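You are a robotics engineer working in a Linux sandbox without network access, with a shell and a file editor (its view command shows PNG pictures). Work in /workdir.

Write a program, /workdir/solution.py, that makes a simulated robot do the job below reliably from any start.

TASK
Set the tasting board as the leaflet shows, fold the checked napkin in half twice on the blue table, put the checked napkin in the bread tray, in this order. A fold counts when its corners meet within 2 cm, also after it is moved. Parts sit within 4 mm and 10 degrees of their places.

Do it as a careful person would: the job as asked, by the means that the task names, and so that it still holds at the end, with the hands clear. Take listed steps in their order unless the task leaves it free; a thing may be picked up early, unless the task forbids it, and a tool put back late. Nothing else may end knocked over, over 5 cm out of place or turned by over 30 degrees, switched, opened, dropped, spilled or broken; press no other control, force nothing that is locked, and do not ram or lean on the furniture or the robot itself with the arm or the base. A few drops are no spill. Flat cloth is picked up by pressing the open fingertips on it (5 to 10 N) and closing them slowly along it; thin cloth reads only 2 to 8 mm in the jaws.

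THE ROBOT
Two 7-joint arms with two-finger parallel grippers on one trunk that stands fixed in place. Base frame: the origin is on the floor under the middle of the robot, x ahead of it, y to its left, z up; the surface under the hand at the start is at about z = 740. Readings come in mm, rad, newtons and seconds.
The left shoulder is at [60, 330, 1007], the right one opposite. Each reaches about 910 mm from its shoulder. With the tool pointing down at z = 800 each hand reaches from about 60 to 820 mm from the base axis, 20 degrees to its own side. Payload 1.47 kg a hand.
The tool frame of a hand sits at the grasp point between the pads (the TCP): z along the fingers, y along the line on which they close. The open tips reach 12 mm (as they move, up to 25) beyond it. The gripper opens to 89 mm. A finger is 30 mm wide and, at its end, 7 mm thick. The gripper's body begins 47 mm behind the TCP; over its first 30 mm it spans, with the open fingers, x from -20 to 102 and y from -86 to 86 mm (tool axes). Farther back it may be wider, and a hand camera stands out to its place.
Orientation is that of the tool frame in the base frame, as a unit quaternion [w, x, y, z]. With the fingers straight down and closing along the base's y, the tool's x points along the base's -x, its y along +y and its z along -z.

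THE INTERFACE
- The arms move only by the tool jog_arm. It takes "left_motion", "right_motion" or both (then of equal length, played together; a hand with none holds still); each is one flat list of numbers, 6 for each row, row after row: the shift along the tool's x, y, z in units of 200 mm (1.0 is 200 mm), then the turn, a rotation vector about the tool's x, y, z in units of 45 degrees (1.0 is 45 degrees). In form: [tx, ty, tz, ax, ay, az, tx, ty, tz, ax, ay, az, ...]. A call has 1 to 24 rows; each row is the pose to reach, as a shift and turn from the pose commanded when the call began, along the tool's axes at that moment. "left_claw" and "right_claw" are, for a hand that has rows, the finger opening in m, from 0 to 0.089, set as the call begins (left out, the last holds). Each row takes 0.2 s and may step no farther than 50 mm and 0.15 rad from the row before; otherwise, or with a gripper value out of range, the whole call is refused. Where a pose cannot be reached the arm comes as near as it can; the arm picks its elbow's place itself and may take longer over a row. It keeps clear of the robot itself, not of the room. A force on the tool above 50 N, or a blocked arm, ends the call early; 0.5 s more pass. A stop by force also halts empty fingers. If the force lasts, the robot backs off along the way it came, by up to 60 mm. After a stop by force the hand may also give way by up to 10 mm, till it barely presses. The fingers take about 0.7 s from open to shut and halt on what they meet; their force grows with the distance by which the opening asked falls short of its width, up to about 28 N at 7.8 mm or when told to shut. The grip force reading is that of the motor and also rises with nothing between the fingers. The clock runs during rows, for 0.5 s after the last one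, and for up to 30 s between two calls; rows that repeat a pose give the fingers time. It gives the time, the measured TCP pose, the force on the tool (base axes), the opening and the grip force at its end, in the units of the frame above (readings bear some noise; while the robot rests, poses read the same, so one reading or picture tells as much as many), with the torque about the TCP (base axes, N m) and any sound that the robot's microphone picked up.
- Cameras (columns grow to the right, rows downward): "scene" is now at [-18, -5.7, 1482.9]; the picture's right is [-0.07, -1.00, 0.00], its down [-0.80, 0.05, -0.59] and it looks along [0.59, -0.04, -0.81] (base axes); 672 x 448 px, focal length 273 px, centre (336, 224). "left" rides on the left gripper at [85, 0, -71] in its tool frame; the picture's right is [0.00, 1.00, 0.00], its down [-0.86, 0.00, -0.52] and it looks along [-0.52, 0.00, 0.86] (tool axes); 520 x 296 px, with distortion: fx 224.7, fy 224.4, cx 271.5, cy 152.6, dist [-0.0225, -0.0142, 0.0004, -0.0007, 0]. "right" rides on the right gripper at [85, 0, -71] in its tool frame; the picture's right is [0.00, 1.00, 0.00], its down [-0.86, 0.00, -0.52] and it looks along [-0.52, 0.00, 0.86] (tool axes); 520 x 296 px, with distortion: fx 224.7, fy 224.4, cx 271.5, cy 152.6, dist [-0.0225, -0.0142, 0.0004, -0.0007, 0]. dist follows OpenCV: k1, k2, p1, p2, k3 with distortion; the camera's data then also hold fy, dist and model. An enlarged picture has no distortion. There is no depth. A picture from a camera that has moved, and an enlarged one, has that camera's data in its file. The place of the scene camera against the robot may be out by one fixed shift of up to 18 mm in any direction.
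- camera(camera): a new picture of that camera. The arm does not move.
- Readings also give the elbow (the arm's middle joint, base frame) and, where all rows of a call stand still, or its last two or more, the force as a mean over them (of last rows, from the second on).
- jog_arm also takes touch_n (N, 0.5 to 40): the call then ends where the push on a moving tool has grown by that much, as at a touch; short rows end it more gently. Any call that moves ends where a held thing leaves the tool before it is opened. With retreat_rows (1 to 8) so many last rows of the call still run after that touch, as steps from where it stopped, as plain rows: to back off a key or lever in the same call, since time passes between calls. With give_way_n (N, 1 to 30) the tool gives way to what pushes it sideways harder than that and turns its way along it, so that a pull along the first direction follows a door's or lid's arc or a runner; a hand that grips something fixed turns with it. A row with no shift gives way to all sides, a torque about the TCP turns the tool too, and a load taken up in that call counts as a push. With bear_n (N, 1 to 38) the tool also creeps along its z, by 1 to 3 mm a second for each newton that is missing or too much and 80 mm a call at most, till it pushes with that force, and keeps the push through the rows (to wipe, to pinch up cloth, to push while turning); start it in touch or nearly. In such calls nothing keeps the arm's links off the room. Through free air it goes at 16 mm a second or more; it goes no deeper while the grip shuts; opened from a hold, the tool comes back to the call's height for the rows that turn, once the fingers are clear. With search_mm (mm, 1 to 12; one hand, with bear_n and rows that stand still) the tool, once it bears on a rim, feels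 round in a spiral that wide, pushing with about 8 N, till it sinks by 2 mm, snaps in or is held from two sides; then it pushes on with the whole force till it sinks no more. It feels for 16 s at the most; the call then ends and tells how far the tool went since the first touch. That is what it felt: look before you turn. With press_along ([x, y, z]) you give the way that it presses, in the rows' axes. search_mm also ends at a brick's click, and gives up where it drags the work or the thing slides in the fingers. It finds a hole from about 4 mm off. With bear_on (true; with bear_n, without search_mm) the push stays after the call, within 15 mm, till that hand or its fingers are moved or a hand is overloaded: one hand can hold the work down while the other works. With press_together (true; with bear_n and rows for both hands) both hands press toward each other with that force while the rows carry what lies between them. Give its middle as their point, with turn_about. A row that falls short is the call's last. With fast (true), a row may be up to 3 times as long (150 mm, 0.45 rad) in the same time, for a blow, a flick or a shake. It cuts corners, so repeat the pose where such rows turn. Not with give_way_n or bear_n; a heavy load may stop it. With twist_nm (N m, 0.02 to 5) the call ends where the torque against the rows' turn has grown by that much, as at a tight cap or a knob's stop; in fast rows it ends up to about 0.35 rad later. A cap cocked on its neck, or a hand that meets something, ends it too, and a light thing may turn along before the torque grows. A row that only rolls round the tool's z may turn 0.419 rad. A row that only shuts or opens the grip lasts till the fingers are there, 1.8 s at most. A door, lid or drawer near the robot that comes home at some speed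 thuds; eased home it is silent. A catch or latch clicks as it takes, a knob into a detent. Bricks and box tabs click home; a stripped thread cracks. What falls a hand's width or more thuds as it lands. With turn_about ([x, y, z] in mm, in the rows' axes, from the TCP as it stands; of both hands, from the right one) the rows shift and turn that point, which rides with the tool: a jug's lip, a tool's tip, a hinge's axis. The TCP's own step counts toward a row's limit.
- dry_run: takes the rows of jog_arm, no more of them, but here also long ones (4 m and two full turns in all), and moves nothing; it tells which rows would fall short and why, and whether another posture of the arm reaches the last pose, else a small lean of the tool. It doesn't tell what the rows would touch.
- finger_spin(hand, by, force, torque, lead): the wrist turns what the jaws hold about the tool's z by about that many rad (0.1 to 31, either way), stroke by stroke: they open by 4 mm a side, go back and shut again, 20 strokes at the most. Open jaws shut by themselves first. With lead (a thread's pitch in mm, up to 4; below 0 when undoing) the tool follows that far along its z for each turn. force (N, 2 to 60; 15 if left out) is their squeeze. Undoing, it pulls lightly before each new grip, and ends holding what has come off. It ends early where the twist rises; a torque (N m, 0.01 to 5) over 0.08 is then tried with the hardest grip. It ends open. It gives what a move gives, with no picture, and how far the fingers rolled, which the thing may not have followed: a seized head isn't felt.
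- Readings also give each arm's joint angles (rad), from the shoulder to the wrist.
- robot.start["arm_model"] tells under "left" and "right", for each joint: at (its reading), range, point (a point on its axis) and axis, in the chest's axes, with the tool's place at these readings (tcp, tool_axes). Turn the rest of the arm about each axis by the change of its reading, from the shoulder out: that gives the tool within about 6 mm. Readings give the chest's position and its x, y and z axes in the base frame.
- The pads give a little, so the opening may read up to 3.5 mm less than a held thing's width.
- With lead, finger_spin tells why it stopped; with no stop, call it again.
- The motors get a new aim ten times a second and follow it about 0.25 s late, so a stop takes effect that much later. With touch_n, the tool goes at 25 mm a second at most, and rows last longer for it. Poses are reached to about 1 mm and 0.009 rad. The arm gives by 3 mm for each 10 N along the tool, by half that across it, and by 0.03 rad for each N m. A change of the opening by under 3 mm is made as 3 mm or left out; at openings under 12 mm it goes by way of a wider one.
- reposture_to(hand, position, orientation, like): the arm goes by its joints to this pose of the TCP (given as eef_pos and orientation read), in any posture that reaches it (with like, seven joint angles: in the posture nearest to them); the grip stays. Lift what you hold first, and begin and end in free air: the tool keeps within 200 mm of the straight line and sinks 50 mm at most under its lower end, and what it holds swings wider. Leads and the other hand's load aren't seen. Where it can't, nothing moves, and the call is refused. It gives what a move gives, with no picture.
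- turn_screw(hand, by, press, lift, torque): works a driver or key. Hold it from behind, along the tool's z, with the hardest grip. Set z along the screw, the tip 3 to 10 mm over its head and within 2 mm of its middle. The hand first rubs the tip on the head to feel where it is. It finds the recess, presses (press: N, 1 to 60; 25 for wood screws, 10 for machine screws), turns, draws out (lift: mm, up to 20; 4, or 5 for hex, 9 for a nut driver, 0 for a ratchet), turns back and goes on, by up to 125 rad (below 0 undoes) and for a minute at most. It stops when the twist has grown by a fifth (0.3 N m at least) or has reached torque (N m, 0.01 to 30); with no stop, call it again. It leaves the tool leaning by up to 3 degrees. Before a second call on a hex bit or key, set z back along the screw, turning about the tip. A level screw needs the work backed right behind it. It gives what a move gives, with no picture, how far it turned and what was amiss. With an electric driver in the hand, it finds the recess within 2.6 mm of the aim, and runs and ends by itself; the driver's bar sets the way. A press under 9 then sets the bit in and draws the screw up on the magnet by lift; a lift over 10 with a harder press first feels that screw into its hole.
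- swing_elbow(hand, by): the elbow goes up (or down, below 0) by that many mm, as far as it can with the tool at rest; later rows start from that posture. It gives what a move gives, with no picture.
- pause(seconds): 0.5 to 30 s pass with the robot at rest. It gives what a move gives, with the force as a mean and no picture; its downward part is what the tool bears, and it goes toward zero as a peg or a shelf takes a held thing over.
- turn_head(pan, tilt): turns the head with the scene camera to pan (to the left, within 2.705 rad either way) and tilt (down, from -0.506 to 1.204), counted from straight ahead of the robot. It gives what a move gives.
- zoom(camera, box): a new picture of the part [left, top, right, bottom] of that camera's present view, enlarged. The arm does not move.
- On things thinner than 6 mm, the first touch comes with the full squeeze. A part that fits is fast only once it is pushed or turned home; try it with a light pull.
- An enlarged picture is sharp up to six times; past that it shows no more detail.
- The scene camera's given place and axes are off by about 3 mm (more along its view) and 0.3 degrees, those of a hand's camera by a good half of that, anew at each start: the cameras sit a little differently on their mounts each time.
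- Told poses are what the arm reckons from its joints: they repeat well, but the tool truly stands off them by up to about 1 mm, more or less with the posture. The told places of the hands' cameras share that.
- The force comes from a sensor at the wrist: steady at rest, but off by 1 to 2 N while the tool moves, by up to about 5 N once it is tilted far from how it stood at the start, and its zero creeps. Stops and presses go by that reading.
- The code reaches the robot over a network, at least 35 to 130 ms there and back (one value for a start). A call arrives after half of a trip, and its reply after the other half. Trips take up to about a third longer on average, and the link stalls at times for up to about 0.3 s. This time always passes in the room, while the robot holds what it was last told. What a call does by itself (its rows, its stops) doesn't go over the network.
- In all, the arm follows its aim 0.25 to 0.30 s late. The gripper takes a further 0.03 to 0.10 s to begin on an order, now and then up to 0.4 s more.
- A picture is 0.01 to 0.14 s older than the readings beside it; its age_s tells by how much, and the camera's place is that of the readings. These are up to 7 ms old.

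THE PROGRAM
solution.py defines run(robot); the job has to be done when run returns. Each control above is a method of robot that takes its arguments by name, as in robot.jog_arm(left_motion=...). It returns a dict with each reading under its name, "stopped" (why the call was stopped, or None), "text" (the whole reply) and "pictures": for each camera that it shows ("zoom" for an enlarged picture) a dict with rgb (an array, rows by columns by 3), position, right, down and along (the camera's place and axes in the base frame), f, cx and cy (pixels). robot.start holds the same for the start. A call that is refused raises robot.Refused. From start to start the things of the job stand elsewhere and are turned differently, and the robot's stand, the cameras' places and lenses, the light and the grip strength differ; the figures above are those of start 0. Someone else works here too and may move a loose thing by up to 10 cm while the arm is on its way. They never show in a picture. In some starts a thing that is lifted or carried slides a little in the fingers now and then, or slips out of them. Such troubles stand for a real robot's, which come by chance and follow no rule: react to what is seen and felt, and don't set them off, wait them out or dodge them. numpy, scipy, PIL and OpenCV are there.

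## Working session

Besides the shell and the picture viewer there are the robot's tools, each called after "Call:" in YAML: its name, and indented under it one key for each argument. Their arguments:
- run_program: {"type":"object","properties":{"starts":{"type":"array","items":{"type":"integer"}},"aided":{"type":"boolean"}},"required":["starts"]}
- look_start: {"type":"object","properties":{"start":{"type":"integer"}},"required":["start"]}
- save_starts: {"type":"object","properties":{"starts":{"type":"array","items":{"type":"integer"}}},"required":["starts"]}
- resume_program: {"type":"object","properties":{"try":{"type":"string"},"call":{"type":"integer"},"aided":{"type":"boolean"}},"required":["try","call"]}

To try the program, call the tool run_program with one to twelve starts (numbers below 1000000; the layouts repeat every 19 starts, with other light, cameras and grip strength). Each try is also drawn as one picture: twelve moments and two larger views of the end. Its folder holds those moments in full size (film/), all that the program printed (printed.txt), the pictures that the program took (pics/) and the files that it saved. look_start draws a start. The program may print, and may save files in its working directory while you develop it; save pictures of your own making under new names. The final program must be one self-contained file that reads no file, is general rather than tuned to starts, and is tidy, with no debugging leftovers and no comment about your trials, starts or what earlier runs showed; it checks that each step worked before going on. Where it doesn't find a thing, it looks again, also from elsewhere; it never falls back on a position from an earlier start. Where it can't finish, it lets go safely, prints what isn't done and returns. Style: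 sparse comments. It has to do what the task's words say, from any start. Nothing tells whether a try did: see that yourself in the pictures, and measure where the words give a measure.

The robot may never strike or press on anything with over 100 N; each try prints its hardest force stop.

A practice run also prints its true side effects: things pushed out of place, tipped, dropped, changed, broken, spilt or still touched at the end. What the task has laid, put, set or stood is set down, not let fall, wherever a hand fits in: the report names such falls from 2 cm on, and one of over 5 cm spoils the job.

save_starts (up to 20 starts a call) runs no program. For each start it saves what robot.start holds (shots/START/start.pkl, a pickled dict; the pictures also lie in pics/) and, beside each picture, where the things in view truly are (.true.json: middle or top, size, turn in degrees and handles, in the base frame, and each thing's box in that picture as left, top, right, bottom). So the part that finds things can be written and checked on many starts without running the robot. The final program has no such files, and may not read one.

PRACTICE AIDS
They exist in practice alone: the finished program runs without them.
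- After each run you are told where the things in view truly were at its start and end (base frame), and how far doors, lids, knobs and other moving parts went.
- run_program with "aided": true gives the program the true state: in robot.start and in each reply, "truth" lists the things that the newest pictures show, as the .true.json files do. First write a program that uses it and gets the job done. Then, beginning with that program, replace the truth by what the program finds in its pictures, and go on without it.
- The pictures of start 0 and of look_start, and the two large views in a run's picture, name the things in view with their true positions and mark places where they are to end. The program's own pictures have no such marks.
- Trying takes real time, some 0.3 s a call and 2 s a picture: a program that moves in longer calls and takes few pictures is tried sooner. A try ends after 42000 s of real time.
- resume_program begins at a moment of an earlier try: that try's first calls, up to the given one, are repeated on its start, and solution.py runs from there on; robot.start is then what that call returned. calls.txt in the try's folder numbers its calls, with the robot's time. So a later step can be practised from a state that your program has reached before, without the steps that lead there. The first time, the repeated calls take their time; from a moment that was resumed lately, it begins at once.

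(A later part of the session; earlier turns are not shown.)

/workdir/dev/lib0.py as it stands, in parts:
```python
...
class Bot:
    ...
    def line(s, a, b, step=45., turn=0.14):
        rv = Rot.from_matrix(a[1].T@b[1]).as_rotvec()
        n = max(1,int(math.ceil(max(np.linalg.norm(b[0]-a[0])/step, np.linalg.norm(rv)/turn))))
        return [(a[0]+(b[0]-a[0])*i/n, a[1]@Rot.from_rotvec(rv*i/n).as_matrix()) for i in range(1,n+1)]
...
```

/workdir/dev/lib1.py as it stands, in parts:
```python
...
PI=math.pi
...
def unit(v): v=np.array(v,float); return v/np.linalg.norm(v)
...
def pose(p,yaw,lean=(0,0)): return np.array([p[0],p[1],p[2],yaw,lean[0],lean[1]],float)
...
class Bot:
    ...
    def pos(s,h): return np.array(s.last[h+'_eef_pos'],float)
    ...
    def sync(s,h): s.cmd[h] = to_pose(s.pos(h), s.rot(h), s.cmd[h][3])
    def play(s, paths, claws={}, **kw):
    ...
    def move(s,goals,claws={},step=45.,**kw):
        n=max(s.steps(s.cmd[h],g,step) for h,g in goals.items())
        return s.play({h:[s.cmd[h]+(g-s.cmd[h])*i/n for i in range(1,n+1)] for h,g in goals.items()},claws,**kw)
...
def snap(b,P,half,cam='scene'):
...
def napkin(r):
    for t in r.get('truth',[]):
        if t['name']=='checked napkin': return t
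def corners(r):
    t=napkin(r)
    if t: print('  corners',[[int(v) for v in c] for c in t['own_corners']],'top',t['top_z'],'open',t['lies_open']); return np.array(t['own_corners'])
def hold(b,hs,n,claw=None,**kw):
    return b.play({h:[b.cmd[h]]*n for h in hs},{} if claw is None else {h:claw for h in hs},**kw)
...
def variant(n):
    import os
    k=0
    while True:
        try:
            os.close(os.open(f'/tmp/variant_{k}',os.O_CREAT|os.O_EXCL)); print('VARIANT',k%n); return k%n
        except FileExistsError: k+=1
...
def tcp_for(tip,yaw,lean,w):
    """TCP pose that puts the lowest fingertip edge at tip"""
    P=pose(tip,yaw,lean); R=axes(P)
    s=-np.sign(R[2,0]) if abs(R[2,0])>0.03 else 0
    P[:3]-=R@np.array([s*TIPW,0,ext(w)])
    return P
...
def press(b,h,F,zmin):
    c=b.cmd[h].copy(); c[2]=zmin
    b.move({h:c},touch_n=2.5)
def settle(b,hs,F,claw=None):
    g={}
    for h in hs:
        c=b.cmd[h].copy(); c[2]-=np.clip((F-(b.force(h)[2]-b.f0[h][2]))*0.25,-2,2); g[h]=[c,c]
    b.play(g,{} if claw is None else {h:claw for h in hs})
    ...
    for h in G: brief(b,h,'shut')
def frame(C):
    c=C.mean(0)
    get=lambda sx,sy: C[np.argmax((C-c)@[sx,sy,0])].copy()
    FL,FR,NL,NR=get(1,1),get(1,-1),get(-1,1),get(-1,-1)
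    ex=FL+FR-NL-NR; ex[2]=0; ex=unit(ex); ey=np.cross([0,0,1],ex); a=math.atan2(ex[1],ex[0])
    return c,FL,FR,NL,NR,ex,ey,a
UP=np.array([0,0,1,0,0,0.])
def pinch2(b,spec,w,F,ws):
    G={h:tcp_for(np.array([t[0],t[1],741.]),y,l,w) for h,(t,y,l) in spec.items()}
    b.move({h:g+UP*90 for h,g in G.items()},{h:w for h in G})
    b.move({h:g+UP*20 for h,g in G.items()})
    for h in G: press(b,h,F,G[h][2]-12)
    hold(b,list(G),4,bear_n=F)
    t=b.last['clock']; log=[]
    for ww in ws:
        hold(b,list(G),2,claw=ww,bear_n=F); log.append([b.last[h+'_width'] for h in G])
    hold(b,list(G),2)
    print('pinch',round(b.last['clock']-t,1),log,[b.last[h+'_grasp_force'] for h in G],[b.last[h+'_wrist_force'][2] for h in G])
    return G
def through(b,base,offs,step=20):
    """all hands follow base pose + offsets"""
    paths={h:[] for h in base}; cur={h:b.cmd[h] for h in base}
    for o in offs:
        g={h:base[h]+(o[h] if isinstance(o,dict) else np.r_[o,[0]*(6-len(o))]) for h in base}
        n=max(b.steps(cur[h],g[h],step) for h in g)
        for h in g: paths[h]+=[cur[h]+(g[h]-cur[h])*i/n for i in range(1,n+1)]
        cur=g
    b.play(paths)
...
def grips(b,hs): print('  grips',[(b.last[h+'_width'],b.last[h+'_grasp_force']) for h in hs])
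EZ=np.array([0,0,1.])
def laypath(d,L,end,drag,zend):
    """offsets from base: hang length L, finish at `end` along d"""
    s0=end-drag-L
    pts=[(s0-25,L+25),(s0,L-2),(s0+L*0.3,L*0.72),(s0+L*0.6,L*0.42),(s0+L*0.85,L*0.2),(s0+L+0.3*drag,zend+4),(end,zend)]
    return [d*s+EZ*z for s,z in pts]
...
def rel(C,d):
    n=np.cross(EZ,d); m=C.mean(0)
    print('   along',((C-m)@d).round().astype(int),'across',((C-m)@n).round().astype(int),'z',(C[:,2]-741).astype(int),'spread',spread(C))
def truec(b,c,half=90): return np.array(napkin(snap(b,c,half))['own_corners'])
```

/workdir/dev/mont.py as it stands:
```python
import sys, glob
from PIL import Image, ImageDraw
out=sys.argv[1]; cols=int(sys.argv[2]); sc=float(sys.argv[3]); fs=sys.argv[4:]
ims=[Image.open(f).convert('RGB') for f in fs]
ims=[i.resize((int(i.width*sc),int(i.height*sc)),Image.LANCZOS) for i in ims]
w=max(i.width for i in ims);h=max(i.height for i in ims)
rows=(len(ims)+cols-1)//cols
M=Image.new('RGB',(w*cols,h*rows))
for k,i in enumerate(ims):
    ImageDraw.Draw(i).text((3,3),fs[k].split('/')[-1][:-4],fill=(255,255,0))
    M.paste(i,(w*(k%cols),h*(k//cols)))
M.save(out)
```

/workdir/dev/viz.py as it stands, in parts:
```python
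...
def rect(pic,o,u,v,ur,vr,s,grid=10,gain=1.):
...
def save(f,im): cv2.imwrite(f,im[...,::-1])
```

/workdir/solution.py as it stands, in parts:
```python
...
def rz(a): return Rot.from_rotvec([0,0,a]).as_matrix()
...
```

View /workdir/start0/pics/000_scene.png

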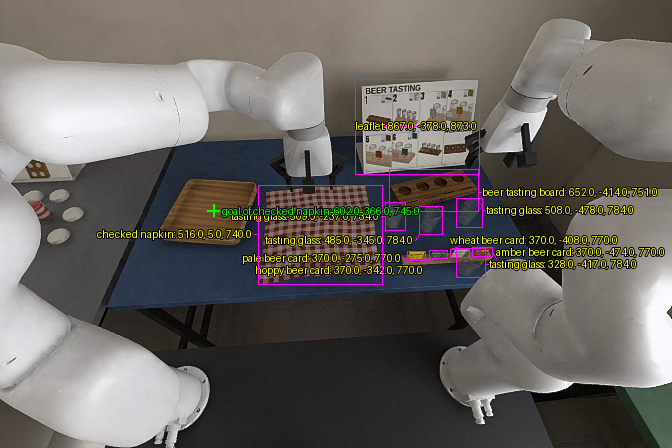

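```bash
cd /workdir && cat runs/017_start0/printed.txt; cat runs/017_start0/calls.txt | head -80; ls runs/017_start0 runs/017_start0/pics; ls shots/0 shots/0/pics; cat shots/0/pics/*scene.true.json | head -150
```

```text
VARIANT 1
grab [(2.0, 9.0), (2.0, 28.1)] [[7], [8]]
  corners [[330, 83, 742], [338, 79, 741], [698, 85, 741], [690, 90, 742]] top 753.0 open 0.53
grab [(10.0, 27.1), (10.8, 26.3)] [[14, 12, 14, 14, 11, 13, 11], [13, 13, 15, 13, 13, 14, 12]]
SHORT left [518.  57. 777.] [514.3  58.6 768.9] [0.415, 0.49, 0.129, 2.005, -0.112, 0.648, 2.204]
SHORT right [520. -71. 779.] [515.9 -72.3 770.9] [-0.284, 0.597, 0.757, 2.1, -0.429, 0.55, 2.285]
   along [-13  -6   4  14] across [ 4 -9  4  1] z [18 11 18 37] spread 34
  grips [(3.5, 9.1), (10.8, 25.9)]
   along [ 8 -7 -8  7] across [-7 11 -5  0] z [0 0 0 3] spread 23
   along [ 8 -7 -8  6] across [-7 11 -5  0] z [0 0 0 3] spread 23
grab [(8.8, 28.2)] [[13, 13, 12, 12, 13, 13, 13]]
SHORT left [447. -15. 778.] [444.9 -11.  769.5] [0.539, 0.457, 0.188, 2.065, -0.141, 0.632, 2.417]
   along [ 8 -7 -7  5] across [-7 11 -4  0] z [0 0 0 3] spread 24
   along [ -4  19  -3 -13] across [-13   0   2  10] z [79 68 66 80] spread 36
  grips [(7.2, 24.9)]
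   along [ 10  -7 -10   7] across [-12  15   1  -4] z [5 5 9 9] spread 33
   along [ 10  -6 -11   6] across [-12  16   1  -4] z [5 5 9 9] spread 32
1 5.2 s jog_arm
2 7.1 s jog_arm
3 8.1 s jog_arm
4 9.9 s jog_arm
5 11.8 s jog_arm
6 13.4 s jog_arm
7 19.0 s jog_arm
8 20.0 s jog_arm
9 20.7 s jog_arm
10 26.5 s jog_arm
11 29.9 s jog_arm
12 31.2 s jog_arm
13 33.1 s jog_arm
14 37.3 s jog_arm
15 37.3 s camera
16 37.4 s zoom
17 40.2 s jog_arm
18 41.1 s jog_arm
19 43.0 s jog_arm
20 45.0 s jog_arm
21 46.5 s jog_arm
22 47.5 s jog_arm
23 48.5 s jog_arm
24 49.4 s jog_arm
25 50.4 s jog_arm
26 52.1 s jog_arm
27 53.6 s jog_arm
28 54.9 s jog_arm
29 55.9 s jog_arm
30 56.6 s jog_arm
31 59.8 s jog_arm
32 59.8 s zoom
33 65.4 s jog_arm
34 66.7 s jog_arm
35 66.8 s zoom
36 68.4 s jog_arm
37 70.1 s jog_arm
38 72.1 s jog_arm
39 72.1 s zoom
40 74.4 s jog_arm
41 75.4 s jog_arm
42 77.2 s jog_arm
43 78.8 s jog_arm
44 79.7 s jog_arm
45 81.1 s jog_arm
46 82.1 s jog_arm
47 83.0 s jog_arm
48 84.0 s jog_arm
49 85.5 s jog_arm
50 86.7 s jog_arm
51 87.6 s jog_arm
52 88.4 s jog_arm
53 88.5 s zoom
54 91.2 s jog_arm
55 91.3 s zoom
56 96.8 s jog_arm
57 100.8 s jog_arm
58 101.0 s zoom
59 102.5 s jog_arm
60 104.3 s jog_arm
61 106.3 s jog_arm
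62 106.3 s zoom
runs/017_start0:
calls.txt
film
film.png
pics
printed.txt
solution.py

runs/017_start0/pics:
000_left.json
000_left.png
000_right.json
000_right.png
000_scene.json
000_scene.png
020_scene.json
020_scene.png
021_zoom.json
021_zoom.png
041_zoom.json
041_zoom.png
045_zoom.json
045_zoom.png
050_zoom.json
050_zoom.png
067_zoom.json
067_zoom.png
069_zoom.json
069_zoom.png
073_zoom.json
073_zoom.png
078_zoom.json
078_zoom.png
shots/0:
pics
start.pkl

shots/0/pics:
000_left.json
000_left.png
000_left.true.json
000_right.json
000_right.png
000_right.true.json
000_scene.json
000_scene.png
000_scene.true.json
{"time_s": 0.0, "things": [{"name": "beer tasting board", "centre": [652.0, -414.0, 751.0], "size": [296.0, 108.0, 22.0], "yaw": -76.0, "tilt": 0, "foot_top_z": [740.0, 762.0], "box": [389, 169, 478, 211]}, {"name": "tasting glass", "centre": [509.0, -237.0, 784.0], "size": [53.0, 53.0, 88.0], "yaw": 14.0, "tilt": 0, "foot_top_z": [740.0, 828.0], "box": [385, 202, 405, 230]}, {"name": "wheat beer card", "centre": [370.0, -408.0, 770.0], "size": [44.0, 3.0, 50.0], "yaw": -90.0, "tilt": 0, "foot_top_z": [745.0, 795.0], "box": [450, 249, 469, 257]}, {"name": "tasting glass", "centre": [485.0, -345.0, 784.0], "size": [53.0, 53.0, 88.0], "yaw": -122.0, "tilt": 0, "foot_top_z": [740.0, 828.0], "box": [419, 206, 442, 234]}, {"name": "pale beer card", "centre": [370.0, -275.0, 770.0], "size": [44.0, 3.0, 50.0], "yaw": -90.0, "tilt": 0, "foot_top_z": [745.0, 795.0], "box": [407, 251, 425, 260]}, {"name": "tasting glass", "centre": [328.0, -417.0, 784.0], "size": [53.0, 53.0, 88.0], "yaw": -3.0, "tilt": 0, "foot_top_z": [740.0, 828.0], "box": [456, 248, 485, 277]}, {"name": "amber beer card", "centre": [370.0, -474.0, 770.0], "size": [44.0, 3.0, 50.0], "yaw": -90.0, "tilt":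 0, "foot_top_z": [745.0, 795.0], "box": [472, 247, 492, 256]}, {"name": "tasting glass", "centre": [508.0, -478.0, 784.0], "size": [53.0, 53.0, 88.0], "yaw": 24.0, "tilt": 0, "foot_top_z": [740.0, 828.0], "box": [456, 198, 482, 227]}, {"name": "hoppy beer card", "centre": [370.0, -342.0, 770.0], "size": [44.0, 3.0, 50.0], "yaw": -90.0, "tilt": 0, "foot_top_z": [745.0, 795.0], "box": [429, 250, 447, 258]}, {"name": "checked napkin", "centre": [516.0, 5.0, 740.0], "corners": [[325.0, 186.0, 741.0], [338.0, -176.0, 741.0], [698.0, -170.0, 741.0], [685.0, 193.0, 741.0]], "top_z": 743.0, "own_corners": [[325.0, 186.0, 741.0], [338.0, -176.0, 741.0], [698.0, -170.0, 741.0], [685.0, 193.0, 741.0]], "lies_open": 1.0, "box": [258, 185, 382, 284]}, {"name": "blue table", "top": [645.0, -30.0, 740.0], "size": [1220.0, 700.0], "yaw": -90.0}, {"name": "bread tray", "top": [602.0, 366.0, 745.0], "size": [243.0, 243.0], "yaw": -98.0}, {"name": "leaflet", "centre": [867.0, -378.0, 873.0], "size": [420.0, 193.0, 265.0], "yaw": -86.0, "tilt": 0, "foot_top_z": [740.0, 1005.0], "box": [355, 79, 479, 174]}]}
```

```bash
cd /workdir
cat > dev/lay.py <<'E'
import json, numpy as np, glob, math
def things(n):
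    out=[]
    for cam in ('scene','left','right'):
        for t in json.load(open(f'/workdir/shots/{n}/pics/000_{cam}.true.json'))['things']:
            k=t.get('centre',t.get('top'))
            if not any(o['name']==t['name'] and o.get('centre',o.get('top'))==k for o in out): out.append(t)
    return out
def get(T,name): return [t for t in T if t['name']==name]
def boxdist(p,c,size,yaw):
    a=math.radians(yaw); d=np.array(p[:2])-np.array(c[:2]); u=abs(d@[math.cos(a),math.sin(a)])-size[0]/2; v=abs(d@[-math.sin(a),math.cos(a)])-size[1]/2
    return math.hypot(max(u,0),max(v,0)) if max(u,v)>0 else max(u,v)
if __name__=='__main__':
  for n in range(19):
    T=things(n); C=np.array(get(T,'checked napkin')[0]['own_corners']); c=C.mean(0)
    g=lambda sx,sy: C[np.argmax((C-c)@[sx,sy,0])]
    FL,FR,NL,NR=g(1,1),g(1,-1),g(-1,1),g(-1,-1)
    B=get(T,'beer tasting board')[0]; tr=get(T,'bread tray')[0]; lf=get(T,'leaflet'); tb=get(T,'blue table')[0]
    a=math.radians(B['yaw']); u=np.array([math.cos(a),math.sin(a)]); v=np.array([-u[1],u[0]])
    W=[np.array(B['centre'][:2])+u*k+v*16 for k in (-108,108)]
    R=(FR+NR)/2; L=(FL+NL)/2
    cards=[t for t in T if 'card' in t['name']]
    print(n,'c',c[:2].round(),'R',R[:2].round(),'board %.0f'%boxdist(R,B['centre'],B['size'],B['yaw']),'well',[ (w-R[:2]).round().tolist() for w in W if np.linalg.norm(w-R[:2])<200],'card',min(((np.array(t['centre'][:2])-R[:2]).round().tolist() for t in cards),key=np.linalg.norm),'L',L[:2].round(),'tray %.0f'%boxdist(L,tr['top'],[255,255],tr['yaw']),tr['top'][:2],round((tr['yaw']+45)%90-45),'edge',tb['top'][0]-350)
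E
python3 dev/lay.py
```

```text
0 c [512.   8.] R [ 518. -173.] board 120 well [[123.0, -132.0]] card [-148.0, -102.0] L [505. 190.] tray 61 [602.0, 366.0] -8 edge 295.0
1 c [392. 110.] R [387. -71.] board 140 well [] card [-117.0, -105.0] L [396. 292.] tray 54 [434.0, 472.0] -2 edge 195.0
2 c [552. -41.] R [ 549. -222.] board 112 well [[112.0, -137.0]] card [-179.0, -104.0] L [556. 140.] tray 52 [636.0, 301.0] -26 edge 295.0
3 c [510.   0.] R [ 511. -182.] board 31 well [[44.0, -72.0]] card [-191.0, -94.0] L [510. 182.] tray 88 [434.0, 385.0] 13 edge 245.0
4 c [470.  48.] R [ 470. -134.] board 125 well [[175.0, -94.0]] card [-150.0, -92.0] L [471. 230.] tray 66 [501.0, 438.0] 15 edge 245.0
5 c [520.  -2.] R [ 520. -184.] board 128 well [] card [-150.0, -92.0] L [521. 180.] tray 48 [602.0, 342.0] -12 edge 295.0
6 c [434. -48.] R [ 431. -229.] board 266 well [] card [-111.0, -97.0] L [436. 134.] tray 73 [493.0, 343.0] 7 edge 245.0
7 c [550. 104.] R [560. -77.] board 70 well [[136.0, -64.0]] card [-190.0, -98.0] L [540. 286.] tray 20 [496.0, 450.0] -15 edge 295.0
8 c [492.  43.] R [ 486. -138.] board 82 well [[150.0, -62.0]] card [-166.0, -88.0] L [499. 224.] tray 46 [574.0, 402.0] 3 edge 245.0
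9 c [437.  85.] R [410. -94.] board 163 well [] card [-140.0, -82.0] L [464. 264.] tray 56 [476.0, 452.0] 8 edge 195.0
10 c [542. 105.] R [540. -76.] board 121 well [] card [-170.0, -98.0] L [546. 287.] tray 32 [477.0, 481.0] -20 edge 295.0
11 c [491. -54.] R [ 489. -236.] board 98 well [[161.0, -76.0]] card [-169.0, -90.0] L [494. 128.] tray 64 [525.0, 330.0] 12 edge 245.0
12 c [444.  97.] R [443. -84.] board 149 well [] card [-123.0, -92.0] L [446. 278.] tray 23 [488.0, 428.0] -2 edge 245.0
13 c [580.  54.] R [ 579. -128.] board 119 well [[125.0, -121.0]] card [-159.0, -47.0] L [582. 235.] tray 74 [612.0, 435.0] -13 edge 345.0
14 c [502. 149.] R [513. -32.] board 84 well [[141.0, -80.0]] card [-143.0, -93.0] L [492. 330.] tray 69 [541.0, 522.0] -7 edge 295.0
15 c [532.  77.] R [ 521. -102.] board 100 well [[167.0, -37.0]] card [-151.0, -73.0] L [544. 256.] tray 38 [574.0, 426.0] 6 edge 295.0
16 c [512.  55.] R [ 502. -126.] board 68 well [[98.0, -101.0]] card [-132.0, -99.0] L [522. 236.] tray 89 [602.0, 439.0] -17 edge 295.0
17 c [558.  65.] R [ 558. -116.] board 149 well [[158.0, -114.0]] card [-138.0, -109.0] L [559. 246.] tray 30 [591.0, 406.0] 3 edge 345.0
18 c [556.  52.] R [ 557. -129.] board 39 well [[76.0, -73.0]] card [-187.0, -97.0] L [556. 232.] tray 93 [642.0, 448.0] -3 edge 295.0
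```

```bash
cd /workdir && python3 - <<'E'
s=open('dev/lib1.py').read()
i=s.index('def settle'); j=s.index('def frame(C)'); s=s[:i]+s[j:]
i=s.index('def pinch2'); j=s.index('def through'); s=s[:i]+s[j:]
s+='''
def pinch(b,spec,F,st,watch=None):
    """spec: hand -> dict(p, yaw, lean, w, shift); shift = unit vector along which the moving finger goes (0: both move)"""
    G={h:tcp_for(np.array([s['p'][0],s['p'][1],s.get('z',741.)]),s['yaw'],s['lean'],s['w']) for h,s in spec.items()}
    b.move({h:g+UP*70 for h,g in G.items()},{h:spec[h]['w'] for h in G})
    b.move({h:g+UP*16 for h,g in G.items()})
    for h in G: press(b,h,F,G[h][2]-12)
    hold(b,list(G),4,bear_n=F)
    n=max(int(math.ceil((s['w']-14)/st)) for s in spec.values()); log=[]
    for k in range(1,n+2):
        goal={}; claws={}
        for h,s in spec.items():
            w=s['w']+(14-s['w'])*k/n if k<=n else 0
            g=G[h].copy(); g[2]=b.cmd[h][2]; g[:2]+=np.array(s['shift'])[:2]*(s['w']-max(w,4))/2
            goal[h]=[g]; claws[h]=w
        b.play(goal,claws,bear_n=F)
        log.append([[round(v) for v in b.last[h+'_wrist_force']] for h in G])
        if watch: watch(k)
    hold(b,list(G),1)
    print('pinch',[(b.last[h+'_width'],b.last[h+'_grasp_force']) for h in G],[[l[i][2] for l in log] for i in range(len(G))])
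    base={}
    for h,s in spec.items():
        base[h]=G[h].copy(); base[h][:2]+=np.array(s['shift'])[:2]*(s['w']-4)/2; base[h][2]=b.pos(h)[2]
    b.move({h:b.cmd[h]+UP*14 for h in G})
    for h in G: b.sync(h)
    return base
def park(b): b.move({'left':pose([450,300,930],1.5*PI),'right':pose([450,-300,930],PI/2)})
'''
open('dev/lib2.py','w').write(s)
E
cat dev/lib2.py > solution.py; cat >> solution.py <<'E'
def run(robot):
    b=Bot(robot); v=variant(2); ez=EZ
    C=np.array(napkin(robot.start)['own_corners'])
    c,FL,FR,NL,NR,ex,ey,a=frame(C)
    L,R=(FL+NL)/2,(FR+NR)/2
    ey=unit((L-R)*[1,1,0]); ex=np.cross(ey,ez); a=math.atan2(ex[1],ex[0])
    if v==0:
        b.move({'left':pose([500,200,900],1.5*PI),'right':pose([500,-200,900],PI/2)})
        spec={'left':dict(p=L-ey*22,yaw=1.5*PI+a,lean=(0,0),w=40,shift=(0,0)),'right':dict(p=R+ey*22,yaw=PI/2+a,lean=(0,0),w=40,shift=(0,0))}
        base=pinch(b,spec,7,40)
    else:
        b.move({'left':pose([500,200,900],PI),'right':pose([500,-200,900],PI)})
        spec={'left':dict(p=L-ey*14,yaw=PI+a,lean=-ey[:2]*0.02,w=44,shift=-ey),'right':dict(p=R+ey*14,yaw=PI+a,lean=ey[:2]*0.02,w=44,shift=ey)}
        base=pinch(b,spec,7,8)
    rel(truec(b,c,100),ex)
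    through(b,base,[ez*195]); grips(b,base); rel(truec(b,c+ez*100,100),ex)
    through(b,base,laypath(-ex,170,110,60,10))
    hold(b,list(base),3,claw=30)
    through(b,base,[ez*120-ex*110])
    park(b)
    C2=corners(snap(b,c,100)); rel(C2,ex)
    b.move({'left':pose([570,0,900],1.5*PI),'right':pose([400,0,900],PI/2)},{'left':48,'right':48})
    for d in (150,130,110,90):
        b.move({'left':pose([485+d/2,0,900],1.5*PI),'right':pose([485-d/2,0,900],PI/2)}); print(d,b.pos('left'),b.pos('right'),b.last['stopped'])
    snap(b,[485,0,950],120)
E
rm -f /tmp/variant_*
```

```text
(no output)
```

Call:
run_program:
  starts: [0,19]
  aided: true

```text
start 0: the program ran to its end; ended at 40 s after 27 calls; force stops 0; side effects: none; picture: runs/018_start0/film.png
truly, at the start (base frame, mm): beer tasting board middle [652.0, -414.0, 751.0], turned -76.0 degrees; tasting glass middle [509.0, -237.0, 784.0], turned 14.0 degrees; wheat beer card middle [370.0, -408.0, 770.0], turned -90.0 degrees; tasting glass middle [485.0, -345.0, 784.0], turned -122.0 degrees; pale beer card middle [370.0, -275.0, 770.0], turned -90.0 degrees; tasting glass middle [328.0, -417.0, 784.0], turned -3.0 degrees; amber beer card middle [370.0, -474.0, 770.0], turned -90.0 degrees; tasting glass middle [508.0, -478.0, 784.0], turned 24.0 degrees; hoppy beer card middle [370.0, -342.0, 770.0], turned -90.0 degrees; checked napkin middle [516.0, 5.0, 740.0], its own corners [[325.0, 186.0, 741.0], [338.0, -176.0, 741.0], [698.0, -170.0, 741.0], [685.0, 193.0, 741.0]], 100% lying open; blue table top [645.0, -30.0, 740.0], turned -90.0 degrees; bread tray top [602.0, 366.0, 745.0], turned -98.0 degrees; leaflet middle [867.0, -378.0, 873.0], turned -86.0 degrees
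truly, at the end (base frame, mm): beer tasting board middle [652.0, -414.0, 751.0], turned -76.0 degrees; tasting glass middle [509.0, -237.0, 784.0], turned 14.0 degrees; wheat beer card middle [370.0, -408.0, 770.0], turned -90.0 degrees; tasting glass middle [485.0, -345.0, 784.0], turned -122.0 degrees; pale beer card middle [370.0, -275.0, 770.0], turned -90.0 degrees; tasting glass middle [328.0, -417.0, 784.0], turned -3.0 degrees; amber beer card middle [370.0, -474.0, 770.0], turned -90.0 degrees; tasting glass middle [508.0, -478.0, 784.0], turned 24.0 degrees; hoppy beer card middle [370.0, -342.0, 770.0], turned -90.0 degrees; checked napkin middle [477.0, 4.0, 741.0], its own corners [[549.0, 198.0, 741.0], [569.0, -165.0, 741.0], [570.0, -175.0, 742.0], [559.0, 188.0, 742.0]], 54% lying open; blue table top [645.0, -30.0, 740.0], turned -90.0 degrees; bread tray top [602.0, 366.0, 745.0], turned -98.0 degrees; bread tray middle [602.0, 366.0, 755.0], turned -98.0 degrees
VARIANT 0
pinch [(2.0, 11.8), (2.0, 27.8)] [[8, 7], [10, 6]]
   along [-160 -161  161  160] across [ 185 -178 -185  178] z [0 0 0 0] spread 490
  grips [(2.0, 11.1), (2.0, 27.7)]
   along [-9  2  3  4] across [ 186 -177 -185  176] z [33 30 33 31] spread 372
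  corners [[549, 198, 741], [569, -165, 741], [570, -175, 742], [559, 188, 742]] top 754.0 open 0.54
   along [-6  1  2  4] across [ 187 -177 -187  176] z [0 0 1 1] spread 374
150 [5.603e+02 5.000e-01 8.987e+02] [ 4.100e+02 -4.000e-01  8.999e+02] None
130 [557.4   4.8 899.2] [414.    2.9 898.7] None
SHORT left [540.   0. 900.] [555.6   9.4 897.7] [-0.325, 1.124, 1.484, 1.51, -1.093, 1.529, 2.742]
SHORT right [430.   0. 900.] [417.8   6.3 895.5] [-1.229, -0.356, 1.915, 2.091, 0.391, 0.932, 2.023]
110 [555.6   9.4 897.7] [417.8   6.3 895.5] None
90 [556.9  10.5 899.6] [417.3   7.6 895.1] stopped in row 1 (left hand): the arm was blocked (hand on the other arm); the commanded pose is now the measured one

start 19: the program ran to its end; ended at 44 s after 29 calls; force stops 1, the hardest at 56 N; side effects: none; picture: runs/018_start19/film.png
truly, at the start (base frame, mm): beer tasting board middle [652.0, -414.0, 751.0], turned -76.0 degrees; tasting glass middle [509.0, -237.0, 784.0], turned 14.0 degrees; wheat beer card middle [370.0, -408.0, 770.0], turned -90.0 degrees; tasting glass middle [485.0, -345.0, 784.0], turned -122.0 degrees; pale beer card middle [370.0, -275.0, 770.0], turned -90.0 degrees; tasting glass middle [328.0, -417.0, 784.0], turned -3.0 degrees; amber beer card middle [370.0, -474.0, 770.0], turned -90.0 degrees; tasting glass middle [508.0, -478.0, 784.0], turned 24.0 degrees; hoppy beer card middle [370.0, -342.0, 770.0], turned -90.0 degrees; checked napkin middle [516.0, 5.0, 740.0], its own corners [[325.0, 186.0, 741.0], [338.0, -176.0, 741.0], [698.0, -170.0, 741.0], [685.0, 193.0, 741.0]], 100% lying open; blue table top [645.0, -30.0, 740.0], turned -90.0 degrees; bread tray top [602.0, 366.0, 745.0], turned -98.0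 degrees; leaflet middle [867.0, -378.0, 873.0], turned -86.0 degrees
truly, at the end (base frame, mm): beer tasting board middle [652.0, -414.0, 751.0], turned -76.0 degrees; tasting glass middle [509.0, -238.0, 784.0], turned 13.0 degrees; wheat beer card middle [370.0, -408.0, 770.0], turned -90.0 degrees; tasting glass middle [485.0, -345.0, 784.0], turned -122.0 degrees; pale beer card middle [370.0, -275.0, 770.0], turned -90.0 degrees; tasting glass middle [328.0, -417.0, 784.0], turned -3.0 degrees; amber beer card middle [370.0, -474.0, 770.0], turned -90.0 degrees; tasting glass middle [508.0, -478.0, 784.0], turned 24.0 degrees; hoppy beer card middle [370.0, -342.0, 770.0], turned -90.0 degrees; checked napkin middle [506.0, 116.0, 748.0], its own corners [[489.0, 196.0, 752.0], [365.0, 77.0, 741.0], [681.0, -17.0, 741.0], [546.0, 218.0, 741.0]], 49% lying open; blue table top [645.0, -30.0, 740.0], turned -90.0 degrees; bread tray top [602.0, 366.0, 745.0], turned -98.0 degrees; bread tray middle [602.0, 366.0, 755.0], turned -98.0 degrees
VARIANT 1
pinch [(1.9, 27.1), (0.0, 21.4)] [[9, 7, 8, 6, 7], [4, 0, 0, 0, 0]]
   along [-172 -179  180  171] across [ 185 -179 -185  179] z [0 0 0 0] spread 511
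  grips [(1.9, 27.0), (0.0, 22.3)]
   along [  10 -178  170   -2] across [ 115  -91 -104   80] z [76  0  0 73] spread 348
  corners [[489, 196, 752], [365, 77, 741], [681, -17, 741], [546, 218, 741]] top 777.0 open 0.49
   along [ -28 -157  156   29] across [  79  -36 -141   99] z [11  0  0  0] spread 330
150 [ 5.606e+02 -2.000e-01  8.989e+02] [4.111e+02 3.000e-01 8.997e+02] None
130 [557.5   4.  900.1] [415.2   2.5 898.3] None
SHORT left [540.   0. 900.] [554.1   8.6 899.7] [-0.288, 0.908, 1.267, 1.548, -0.864, 1.354, 2.656]
SHORT right [430.   0. 900.] [416.2   6.2 895.9] [-1.086, -0.646, 1.682, 2.068, 0.714, 1.072, 1.81]
110 [554.1   8.6 899.7] [416.2   6.2 895.9] None
90 [554.9   9.1 901. ] [416.1   6.5 895.4] stopped in row 1 (left hand): the arm was blocked (hand on the other arm); the commanded pose is now the measured one
```

```bash
cd /workdir && ls runs/018_start0/pics runs/018_start19/pics && python3 dev/mont.py pics/m.png 3 0.62 $(ls runs/018_start0/pics/*zoom.png) $(ls runs/018_start19/pics/*zoom.png | head -2) && cat runs/018_start0/calls.txt runs/018_start19/calls.txt | tr '\n' ';'
```

```text
runs/018_start0/pics:
000_left.json
000_left.png
000_right.json
000_right.png
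000_scene.json
000_scene.png
015_scene.json
015_scene.png
016_zoom.json
016_zoom.png
018_zoom.json
018_zoom.png
026_zoom.json
026_zoom.png
033_zoom.json
033_zoom.png

runs/018_start19/pics:
000_left.json
000_left.png
000_right.json
000_right.png
000_scene.json
000_scene.png
017_scene.json
017_scene.png
018_zoom.json
018_zoom.png
020_zoom.json
020_zoom.png
028_zoom.json
028_zoom.png
035_zoom.json
035_zoom.png
1 5.5 s jog_arm;2 8.1 s jog_arm;3 9.0 s jog_arm;4 10.0 s jog_arm;5 11.6 s jog_arm;6 13.1 s jog_arm;7 14.5 s jog_arm;8 15.8 s jog_arm;9 17.1 s jog_arm;10 17.9 s jog_arm;11 18.8 s jog_arm;12 18.8 s camera;13 18.9 s zoom;14 21.4 s jog_arm;15 21.5 s zoom;16 26.9 s jog_arm;17 28.0 s jog_arm;18 29.4 s jog_arm;19 31.2 s jog_arm;20 32.7 s jog_arm;21 32.7 s zoom;22 35.0 s jog_arm;23 36.1 s jog_arm;24 37.6 s jog_arm;25 39.3 s jog_arm;26 39.9 s jog_arm;27 39.9 s zoom;1 5.4 s jog_arm;2 6.6 s jog_arm;3 7.8 s jog_arm;4 10.1 s jog_arm;5 11.2 s jog_arm;6 12.6 s jog_arm;7 14.1 s jog_arm;8 15.5 s jog_arm;9 16.9 s jog_arm;10 17.8 s jog_arm;11 19.2 s jog_arm;12 20.0 s jog_arm;13 20.9 s jog_arm;14 21.0 s camera;15 21.1 s zoom;16 23.8 s jog_arm;17 23.9 s zoom;18 29.4 s jog_arm;19 30.7 s jog_arm;20 32.1 s jog_arm;21 34.0 s jog_arm;22 37.1 s jog_arm;23 37.2 s zoom;24 39.5 s jog_arm;25 40.3 s jog_arm;26 41.8 s jog_arm;27 43.4 s jog_arm;28 44.0 s jog_arm;29 44.1 s zoom;
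```

View /workdir/pics/m.png

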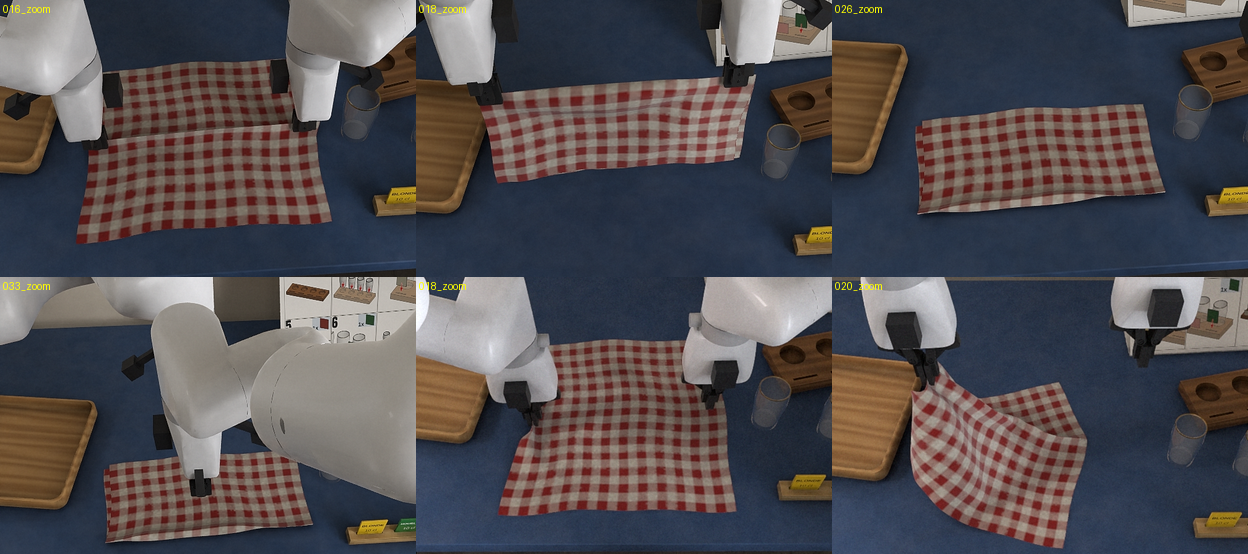

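```bash
cd /workdir
cat runs/018_start0/pics/026_zoom.json; echo; cat > dev/top.py <<'E'
import sys, json, numpy as np, cv2
sys.path.insert(0,'/workdir/dev')
from viz import *
def load(f):
    j=json.load(open(f[:-4]+'.json')); j=j.get('camera',j) if isinstance(j.get('camera'),dict) else j
    j['rgb']=cv2.imread(f)[...,::-1].copy(); return j
def top(pic,x0,x1,y0,y1,s,z=741,grid=10,gain=1.6):
    return rect(pic,[0,0,z],[0,-1,0],[-1,0,0],(-y1,-y0),(-x1,-x0),s,grid,gain)
if __name__=='__main__':
    a=sys.argv; save('/workdir/pics/m.png',top(load(a[1]),*map(float,a[2:7])))
E
python3 dev/top.py runs/018_start0/pics/026_zoom.png 350 600 -200 220 2.6
```

```text
{"position": [-18.0, -5.6, 1482.9], "right": [-0.067, -0.9978, 0.0], "down": [-0.8032, 0.0539, -0.5933], "along": [0.5919, -0.0397, -0.805], "f": 912.6, "cx": 386.1, "cy": 210.6, "age_s": 0.017}
```

View /workdir/pics/m.png

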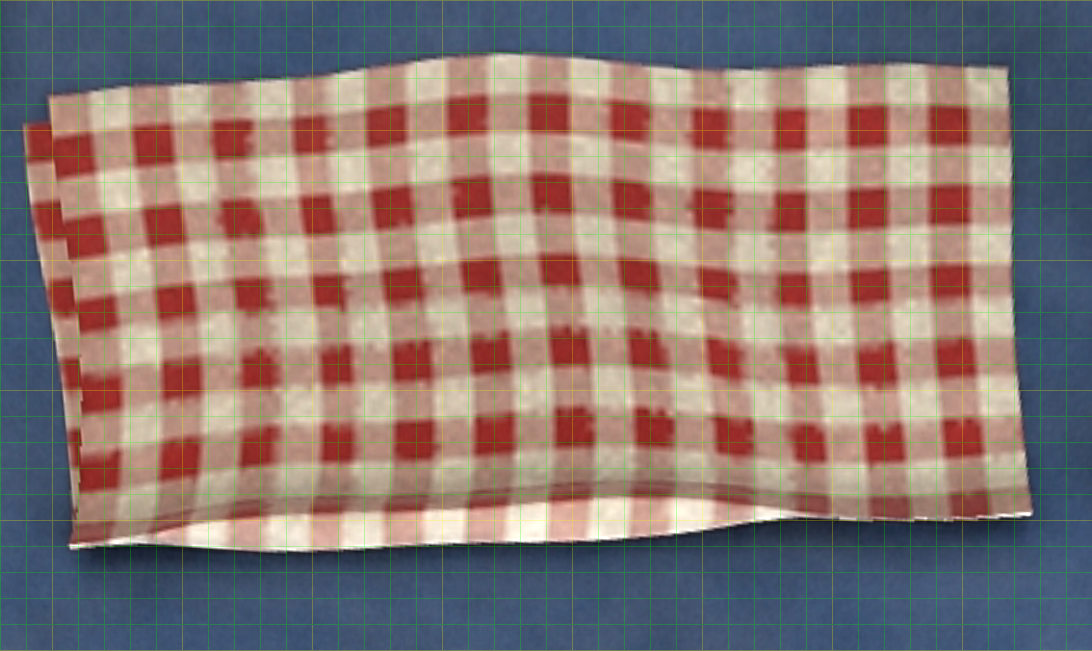

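```bash
cd /workdir && cat dev/lib2.py > solution.py; cat >> solution.py <<'E'
def run(robot):
    b=Bot(robot); ez=EZ
    a=math.radians(2.4); ex=rz(a)[:,0]; ey=rz(a)[:,1]
    E=np.array([575,12,741.]); K=E-ex*187; c=(E+K)/2
    ln=0.25
    spec={'left':dict(p=E+ex*(8-48)/2,yaw=1.5*PI+a,lean=-ey[:2]*ln-ex[:2]*0.03,w=56,shift=-ex),
          'right':dict(p=K-ex*(12-30)/2,yaw=PI/2+a,lean=ey[:2]*ln+ex[:2]*0.03,w=42,shift=ex)}
    base=pinch(b,spec,8,8)
    print(base)
    rel(truec(b,c,70),ey)
    b.r.camera(camera='left'); b.r.camera(camera='right')
    through(b,base,[ez*195]); grips(b,base); rel(truec(b,c+ez*100,60),ey)
    through(b,base,laypath(ey,170,90,60,10)); rel(truec(b,c,60),ey)
    hold(b,list(base),3,claw=30)
    through(b,base,[ez*120+ey*90])
    park(b)
    C2=corners(snap(b,c,60)); rel(C2,ey)
E
```

```text
(no output)
```

Call:
resume_program:
  try: "018_start0"
  call: 21
  aided: true

```text
start 0: the program ran to its end; ended at 69 s after 27 calls; force stops 0; side effects: none; picture: runs/019_start0/film.png
truly, at the start (base frame, mm): beer tasting board middle [652.0, -414.0, 751.0], turned -76.0 degrees; tasting glass middle [509.0, -237.0, 784.0], turned 14.0 degrees; wheat beer card middle [370.0, -408.0, 770.0], turned -90.0 degrees; tasting glass middle [485.0, -345.0, 784.0], turned -122.0 degrees; pale beer card middle [370.0, -275.0, 770.0], turned -90.0 degrees; tasting glass middle [328.0, -417.0, 784.0], turned -3.0 degrees; amber beer card middle [370.0, -474.0, 770.0], turned -90.0 degrees; tasting glass middle [508.0, -478.0, 784.0], turned 24.0 degrees; hoppy beer card middle [370.0, -342.0, 770.0], turned -90.0 degrees; checked napkin middle [516.0, 5.0, 740.0], its own corners [[325.0, 186.0, 741.0], [338.0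, -176.0, 741.0], [698.0, -170.0, 741.0], [685.0, 193.0, 741.0]], 100% lying open; blue table top [645.0, -30.0, 740.0], turned -90.0 degrees; bread tray top [602.0, 366.0, 745.0], turned -98.0 degrees; leaflet middle [867.0, -378.0, 873.0], turned -86.0 degrees
truly, at the end (base frame, mm): beer tasting board middle [652.0, -414.0, 751.0], turned -76.0 degrees; tasting glass middle [509.0, -237.0, 784.0], turned 14.0 degrees; wheat beer card middle [370.0, -408.0, 770.0], turned -90.0 degrees; tasting glass middle [485.0, -345.0, 784.0], turned -122.0 degrees; pale beer card middle [370.0, -275.0, 770.0], turned -90.0 degrees; tasting glass middle [328.0, -417.0, 784.0], turned -3.0 degrees; amber beer card middle [370.0, -474.0, 770.0], turned -90.0 degrees; tasting glass middle [508.0, -478.0, 784.0], turned 24.0 degrees; hoppy beer card middle [370.0, -342.0, 770.0], turned -90.0 degrees; checked napkin middle [477.0, 50.0, 749.0], its own corners [[560.0, 33.0, 741.0], [546.0, -73.0, 741.0], [579.0, -52.0, 741.0], [556.0, 27.0, 742.0]], 30% lying open; blue table top [645.0, -30.0, 740.0], turned -90.0 degrees; bread tray top [602.0, 366.0, 745.0], turned -98.0 degrees; bread tray middle [602.0, 366.0, 755.0], turned -98.0 degrees; leaflet middle [867.0, -378.0, 873.0], turned -86.0 degrees
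pinch [(2.8, 5.7), (2.0, 27.9)] [[7, 8, 0, 5, 6, 8, 7], [9, 9, 0, 8, 6, 8, 7]]
{'left': array([ 5.29821658e+02,  7.82489837e+00,  7.68700000e+02,  4.75427688e+00,
       -1.95047715e-02, -2.51036977e-01]), 'right': array([4.15320335e+02, 7.10374283e+00, 7.68100000e+02, 1.61268423e+00,
       1.95047715e-02, 2.51036977e-01])}
   along [ 177 -162 -170  155] across [-5  8  7 -9] z [0 0 1 1] spread 347
  grips [(2.8, 5.2), (2.0, 28.3)]
   along [ 47 -38 -49  40] across [-19  35  -4 -12] z [58 18 56 82] spread 111
   along [ 48 -55 -36  42] across [ -2  16 -18   3] z [0 0 0 2] spread 105
  corners [[560, 33, 741], [546, -73, 741], [579, -52, 741], [556, 27, 742]] top 776.0 open 0.3
   along [ 49 -56 -37  43] across [ -2  17 -17   2] z [0 0 0 1] spread 107
```

```bash
cd /workdir && ls runs/019_start0/pics && python3 dev/mont.py pics/m.png 3 0.62 $(ls runs/019_start0/pics/*zoom.png) $(ls runs/019_start0/pics/0[1-9]*_left.png runs/019_start0/pics/0[1-9]*_right.png)
```

```text
027_zoom.json
027_zoom.png
045_scene.json
045_scene.png
046_zoom.json
046_zoom.png
047_left.json
047_left.png
048_right.json
048_right.png
050_zoom.json
050_zoom.png
054_zoom.json
054_zoom.png
059_zoom.json
059_zoom.png
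```

View /workdir/pics/m.png

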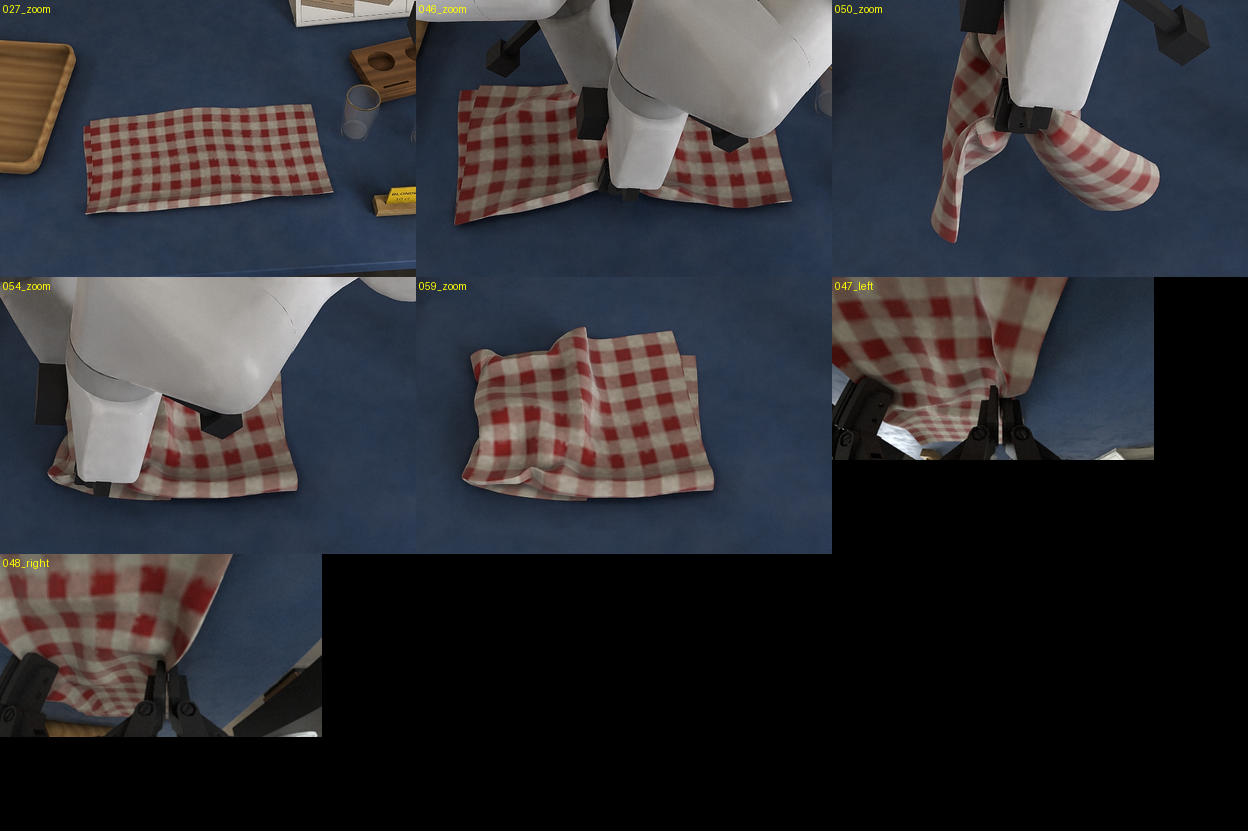

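```bash
cd /workdir
cat > /tmp/a.py <<'E'
import sys; sys.path.insert(0,'/workdir/dev')
from top import *; from lay import *
ims=[]
for n in range(19):
    T=things(n); C=np.array(get(T,'checked napkin')[0]['own_corners']); c=C.mean(0)
    u=(C[1]-C[0]+C[2]-C[3]); u/=np.linalg.norm(u); v=np.cross(u,[0,0,1])
    if v@(C[3]-C[0])<0: v=-v
    uv=np.c_[(C-c)@u,(C-c)@v].round().astype(int); print(n,uv.tolist(), round(math.degrees(math.atan2(u[1],u[0]))), np.cross(u,v)[2])
    p=load(f'/workdir/shots/{n}/pics/000_scene.png')
    ims.append(rect(p,c,u,v,(-210,210),(-210,210),0.62,0,1.6))
ims.append(ims[0]*0)
save('/workdir/pics/m.png',np.vstack([np.hstack(ims[i:i+5]) for i in range(0,20,5)]))
E
python3 /tmp/a.py
```

```text
0 [[-184, -180], [178, -180], [185, 180], [-178, 180]] -88 1.0000000000000002
1 [[-184, -180], [178, -180], [185, 180], [-178, 180]] -91 1.0
2 [[-185, -180], [178, -180], [185, 180], [-178, 180]] -91 0.9999980981180878
3 [[-184, -180], [179, -180], [184, 180], [-179, 180]] -90 0.9999999999999999
4 [[-185, -180], [178, -180], [186, 180], [-178, 180]] -90 0.9999999999999999
5 [[-185, -180], [178, -181], [186, 181], [-178, 180]] -90 0.9999999999999999
6 [[-184, -180], [178, -180], [185, 180], [-178, 180]] -91 0.9999999999999998
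7 [[-185, -180], [178, -180], [185, 180], [-178, 180]] -87 0.9999999999999999
8 [[-184, -180], [178, -180], [185, 180], [-178, 180]] -92 1.0000000000000002
9 [[-185, -180], [178, -180], [185, 180], [-178, 180]] -98 1.0
10 [[-185, -180], [178, -180], [185, 180], [-179, 180]] -91 1.0
11 [[-185, -180], [178, -180], [185, 180], [-178, 180]] -91 1.0000000000000002
12 [[-184, -180], [178, -180], [185, 180], [-178, 180]] -90 0.9999999999999999
13 [[-185, -180], [178, -180], [185, 180], [-178, 180]] -90 1.0
14 [[-185, -180], [178, -180], [185, 180], [-178, 180]] -87 1.0
15 [[-182, -180], [180, -177], [179, 177], [-178, 180]] -94 0.998373165942877
16 [[-184, -180], [178, -180], [185, 180], [-179, 180]] -93 1.0000000000000002
17 [[-184, -180], [178, -180], [185, 180], [-178, 180]] -90 1.0
18 [[-182, -179], [181, -176], [181, 176], [-179, 179]] -90 0.999307970417173
```

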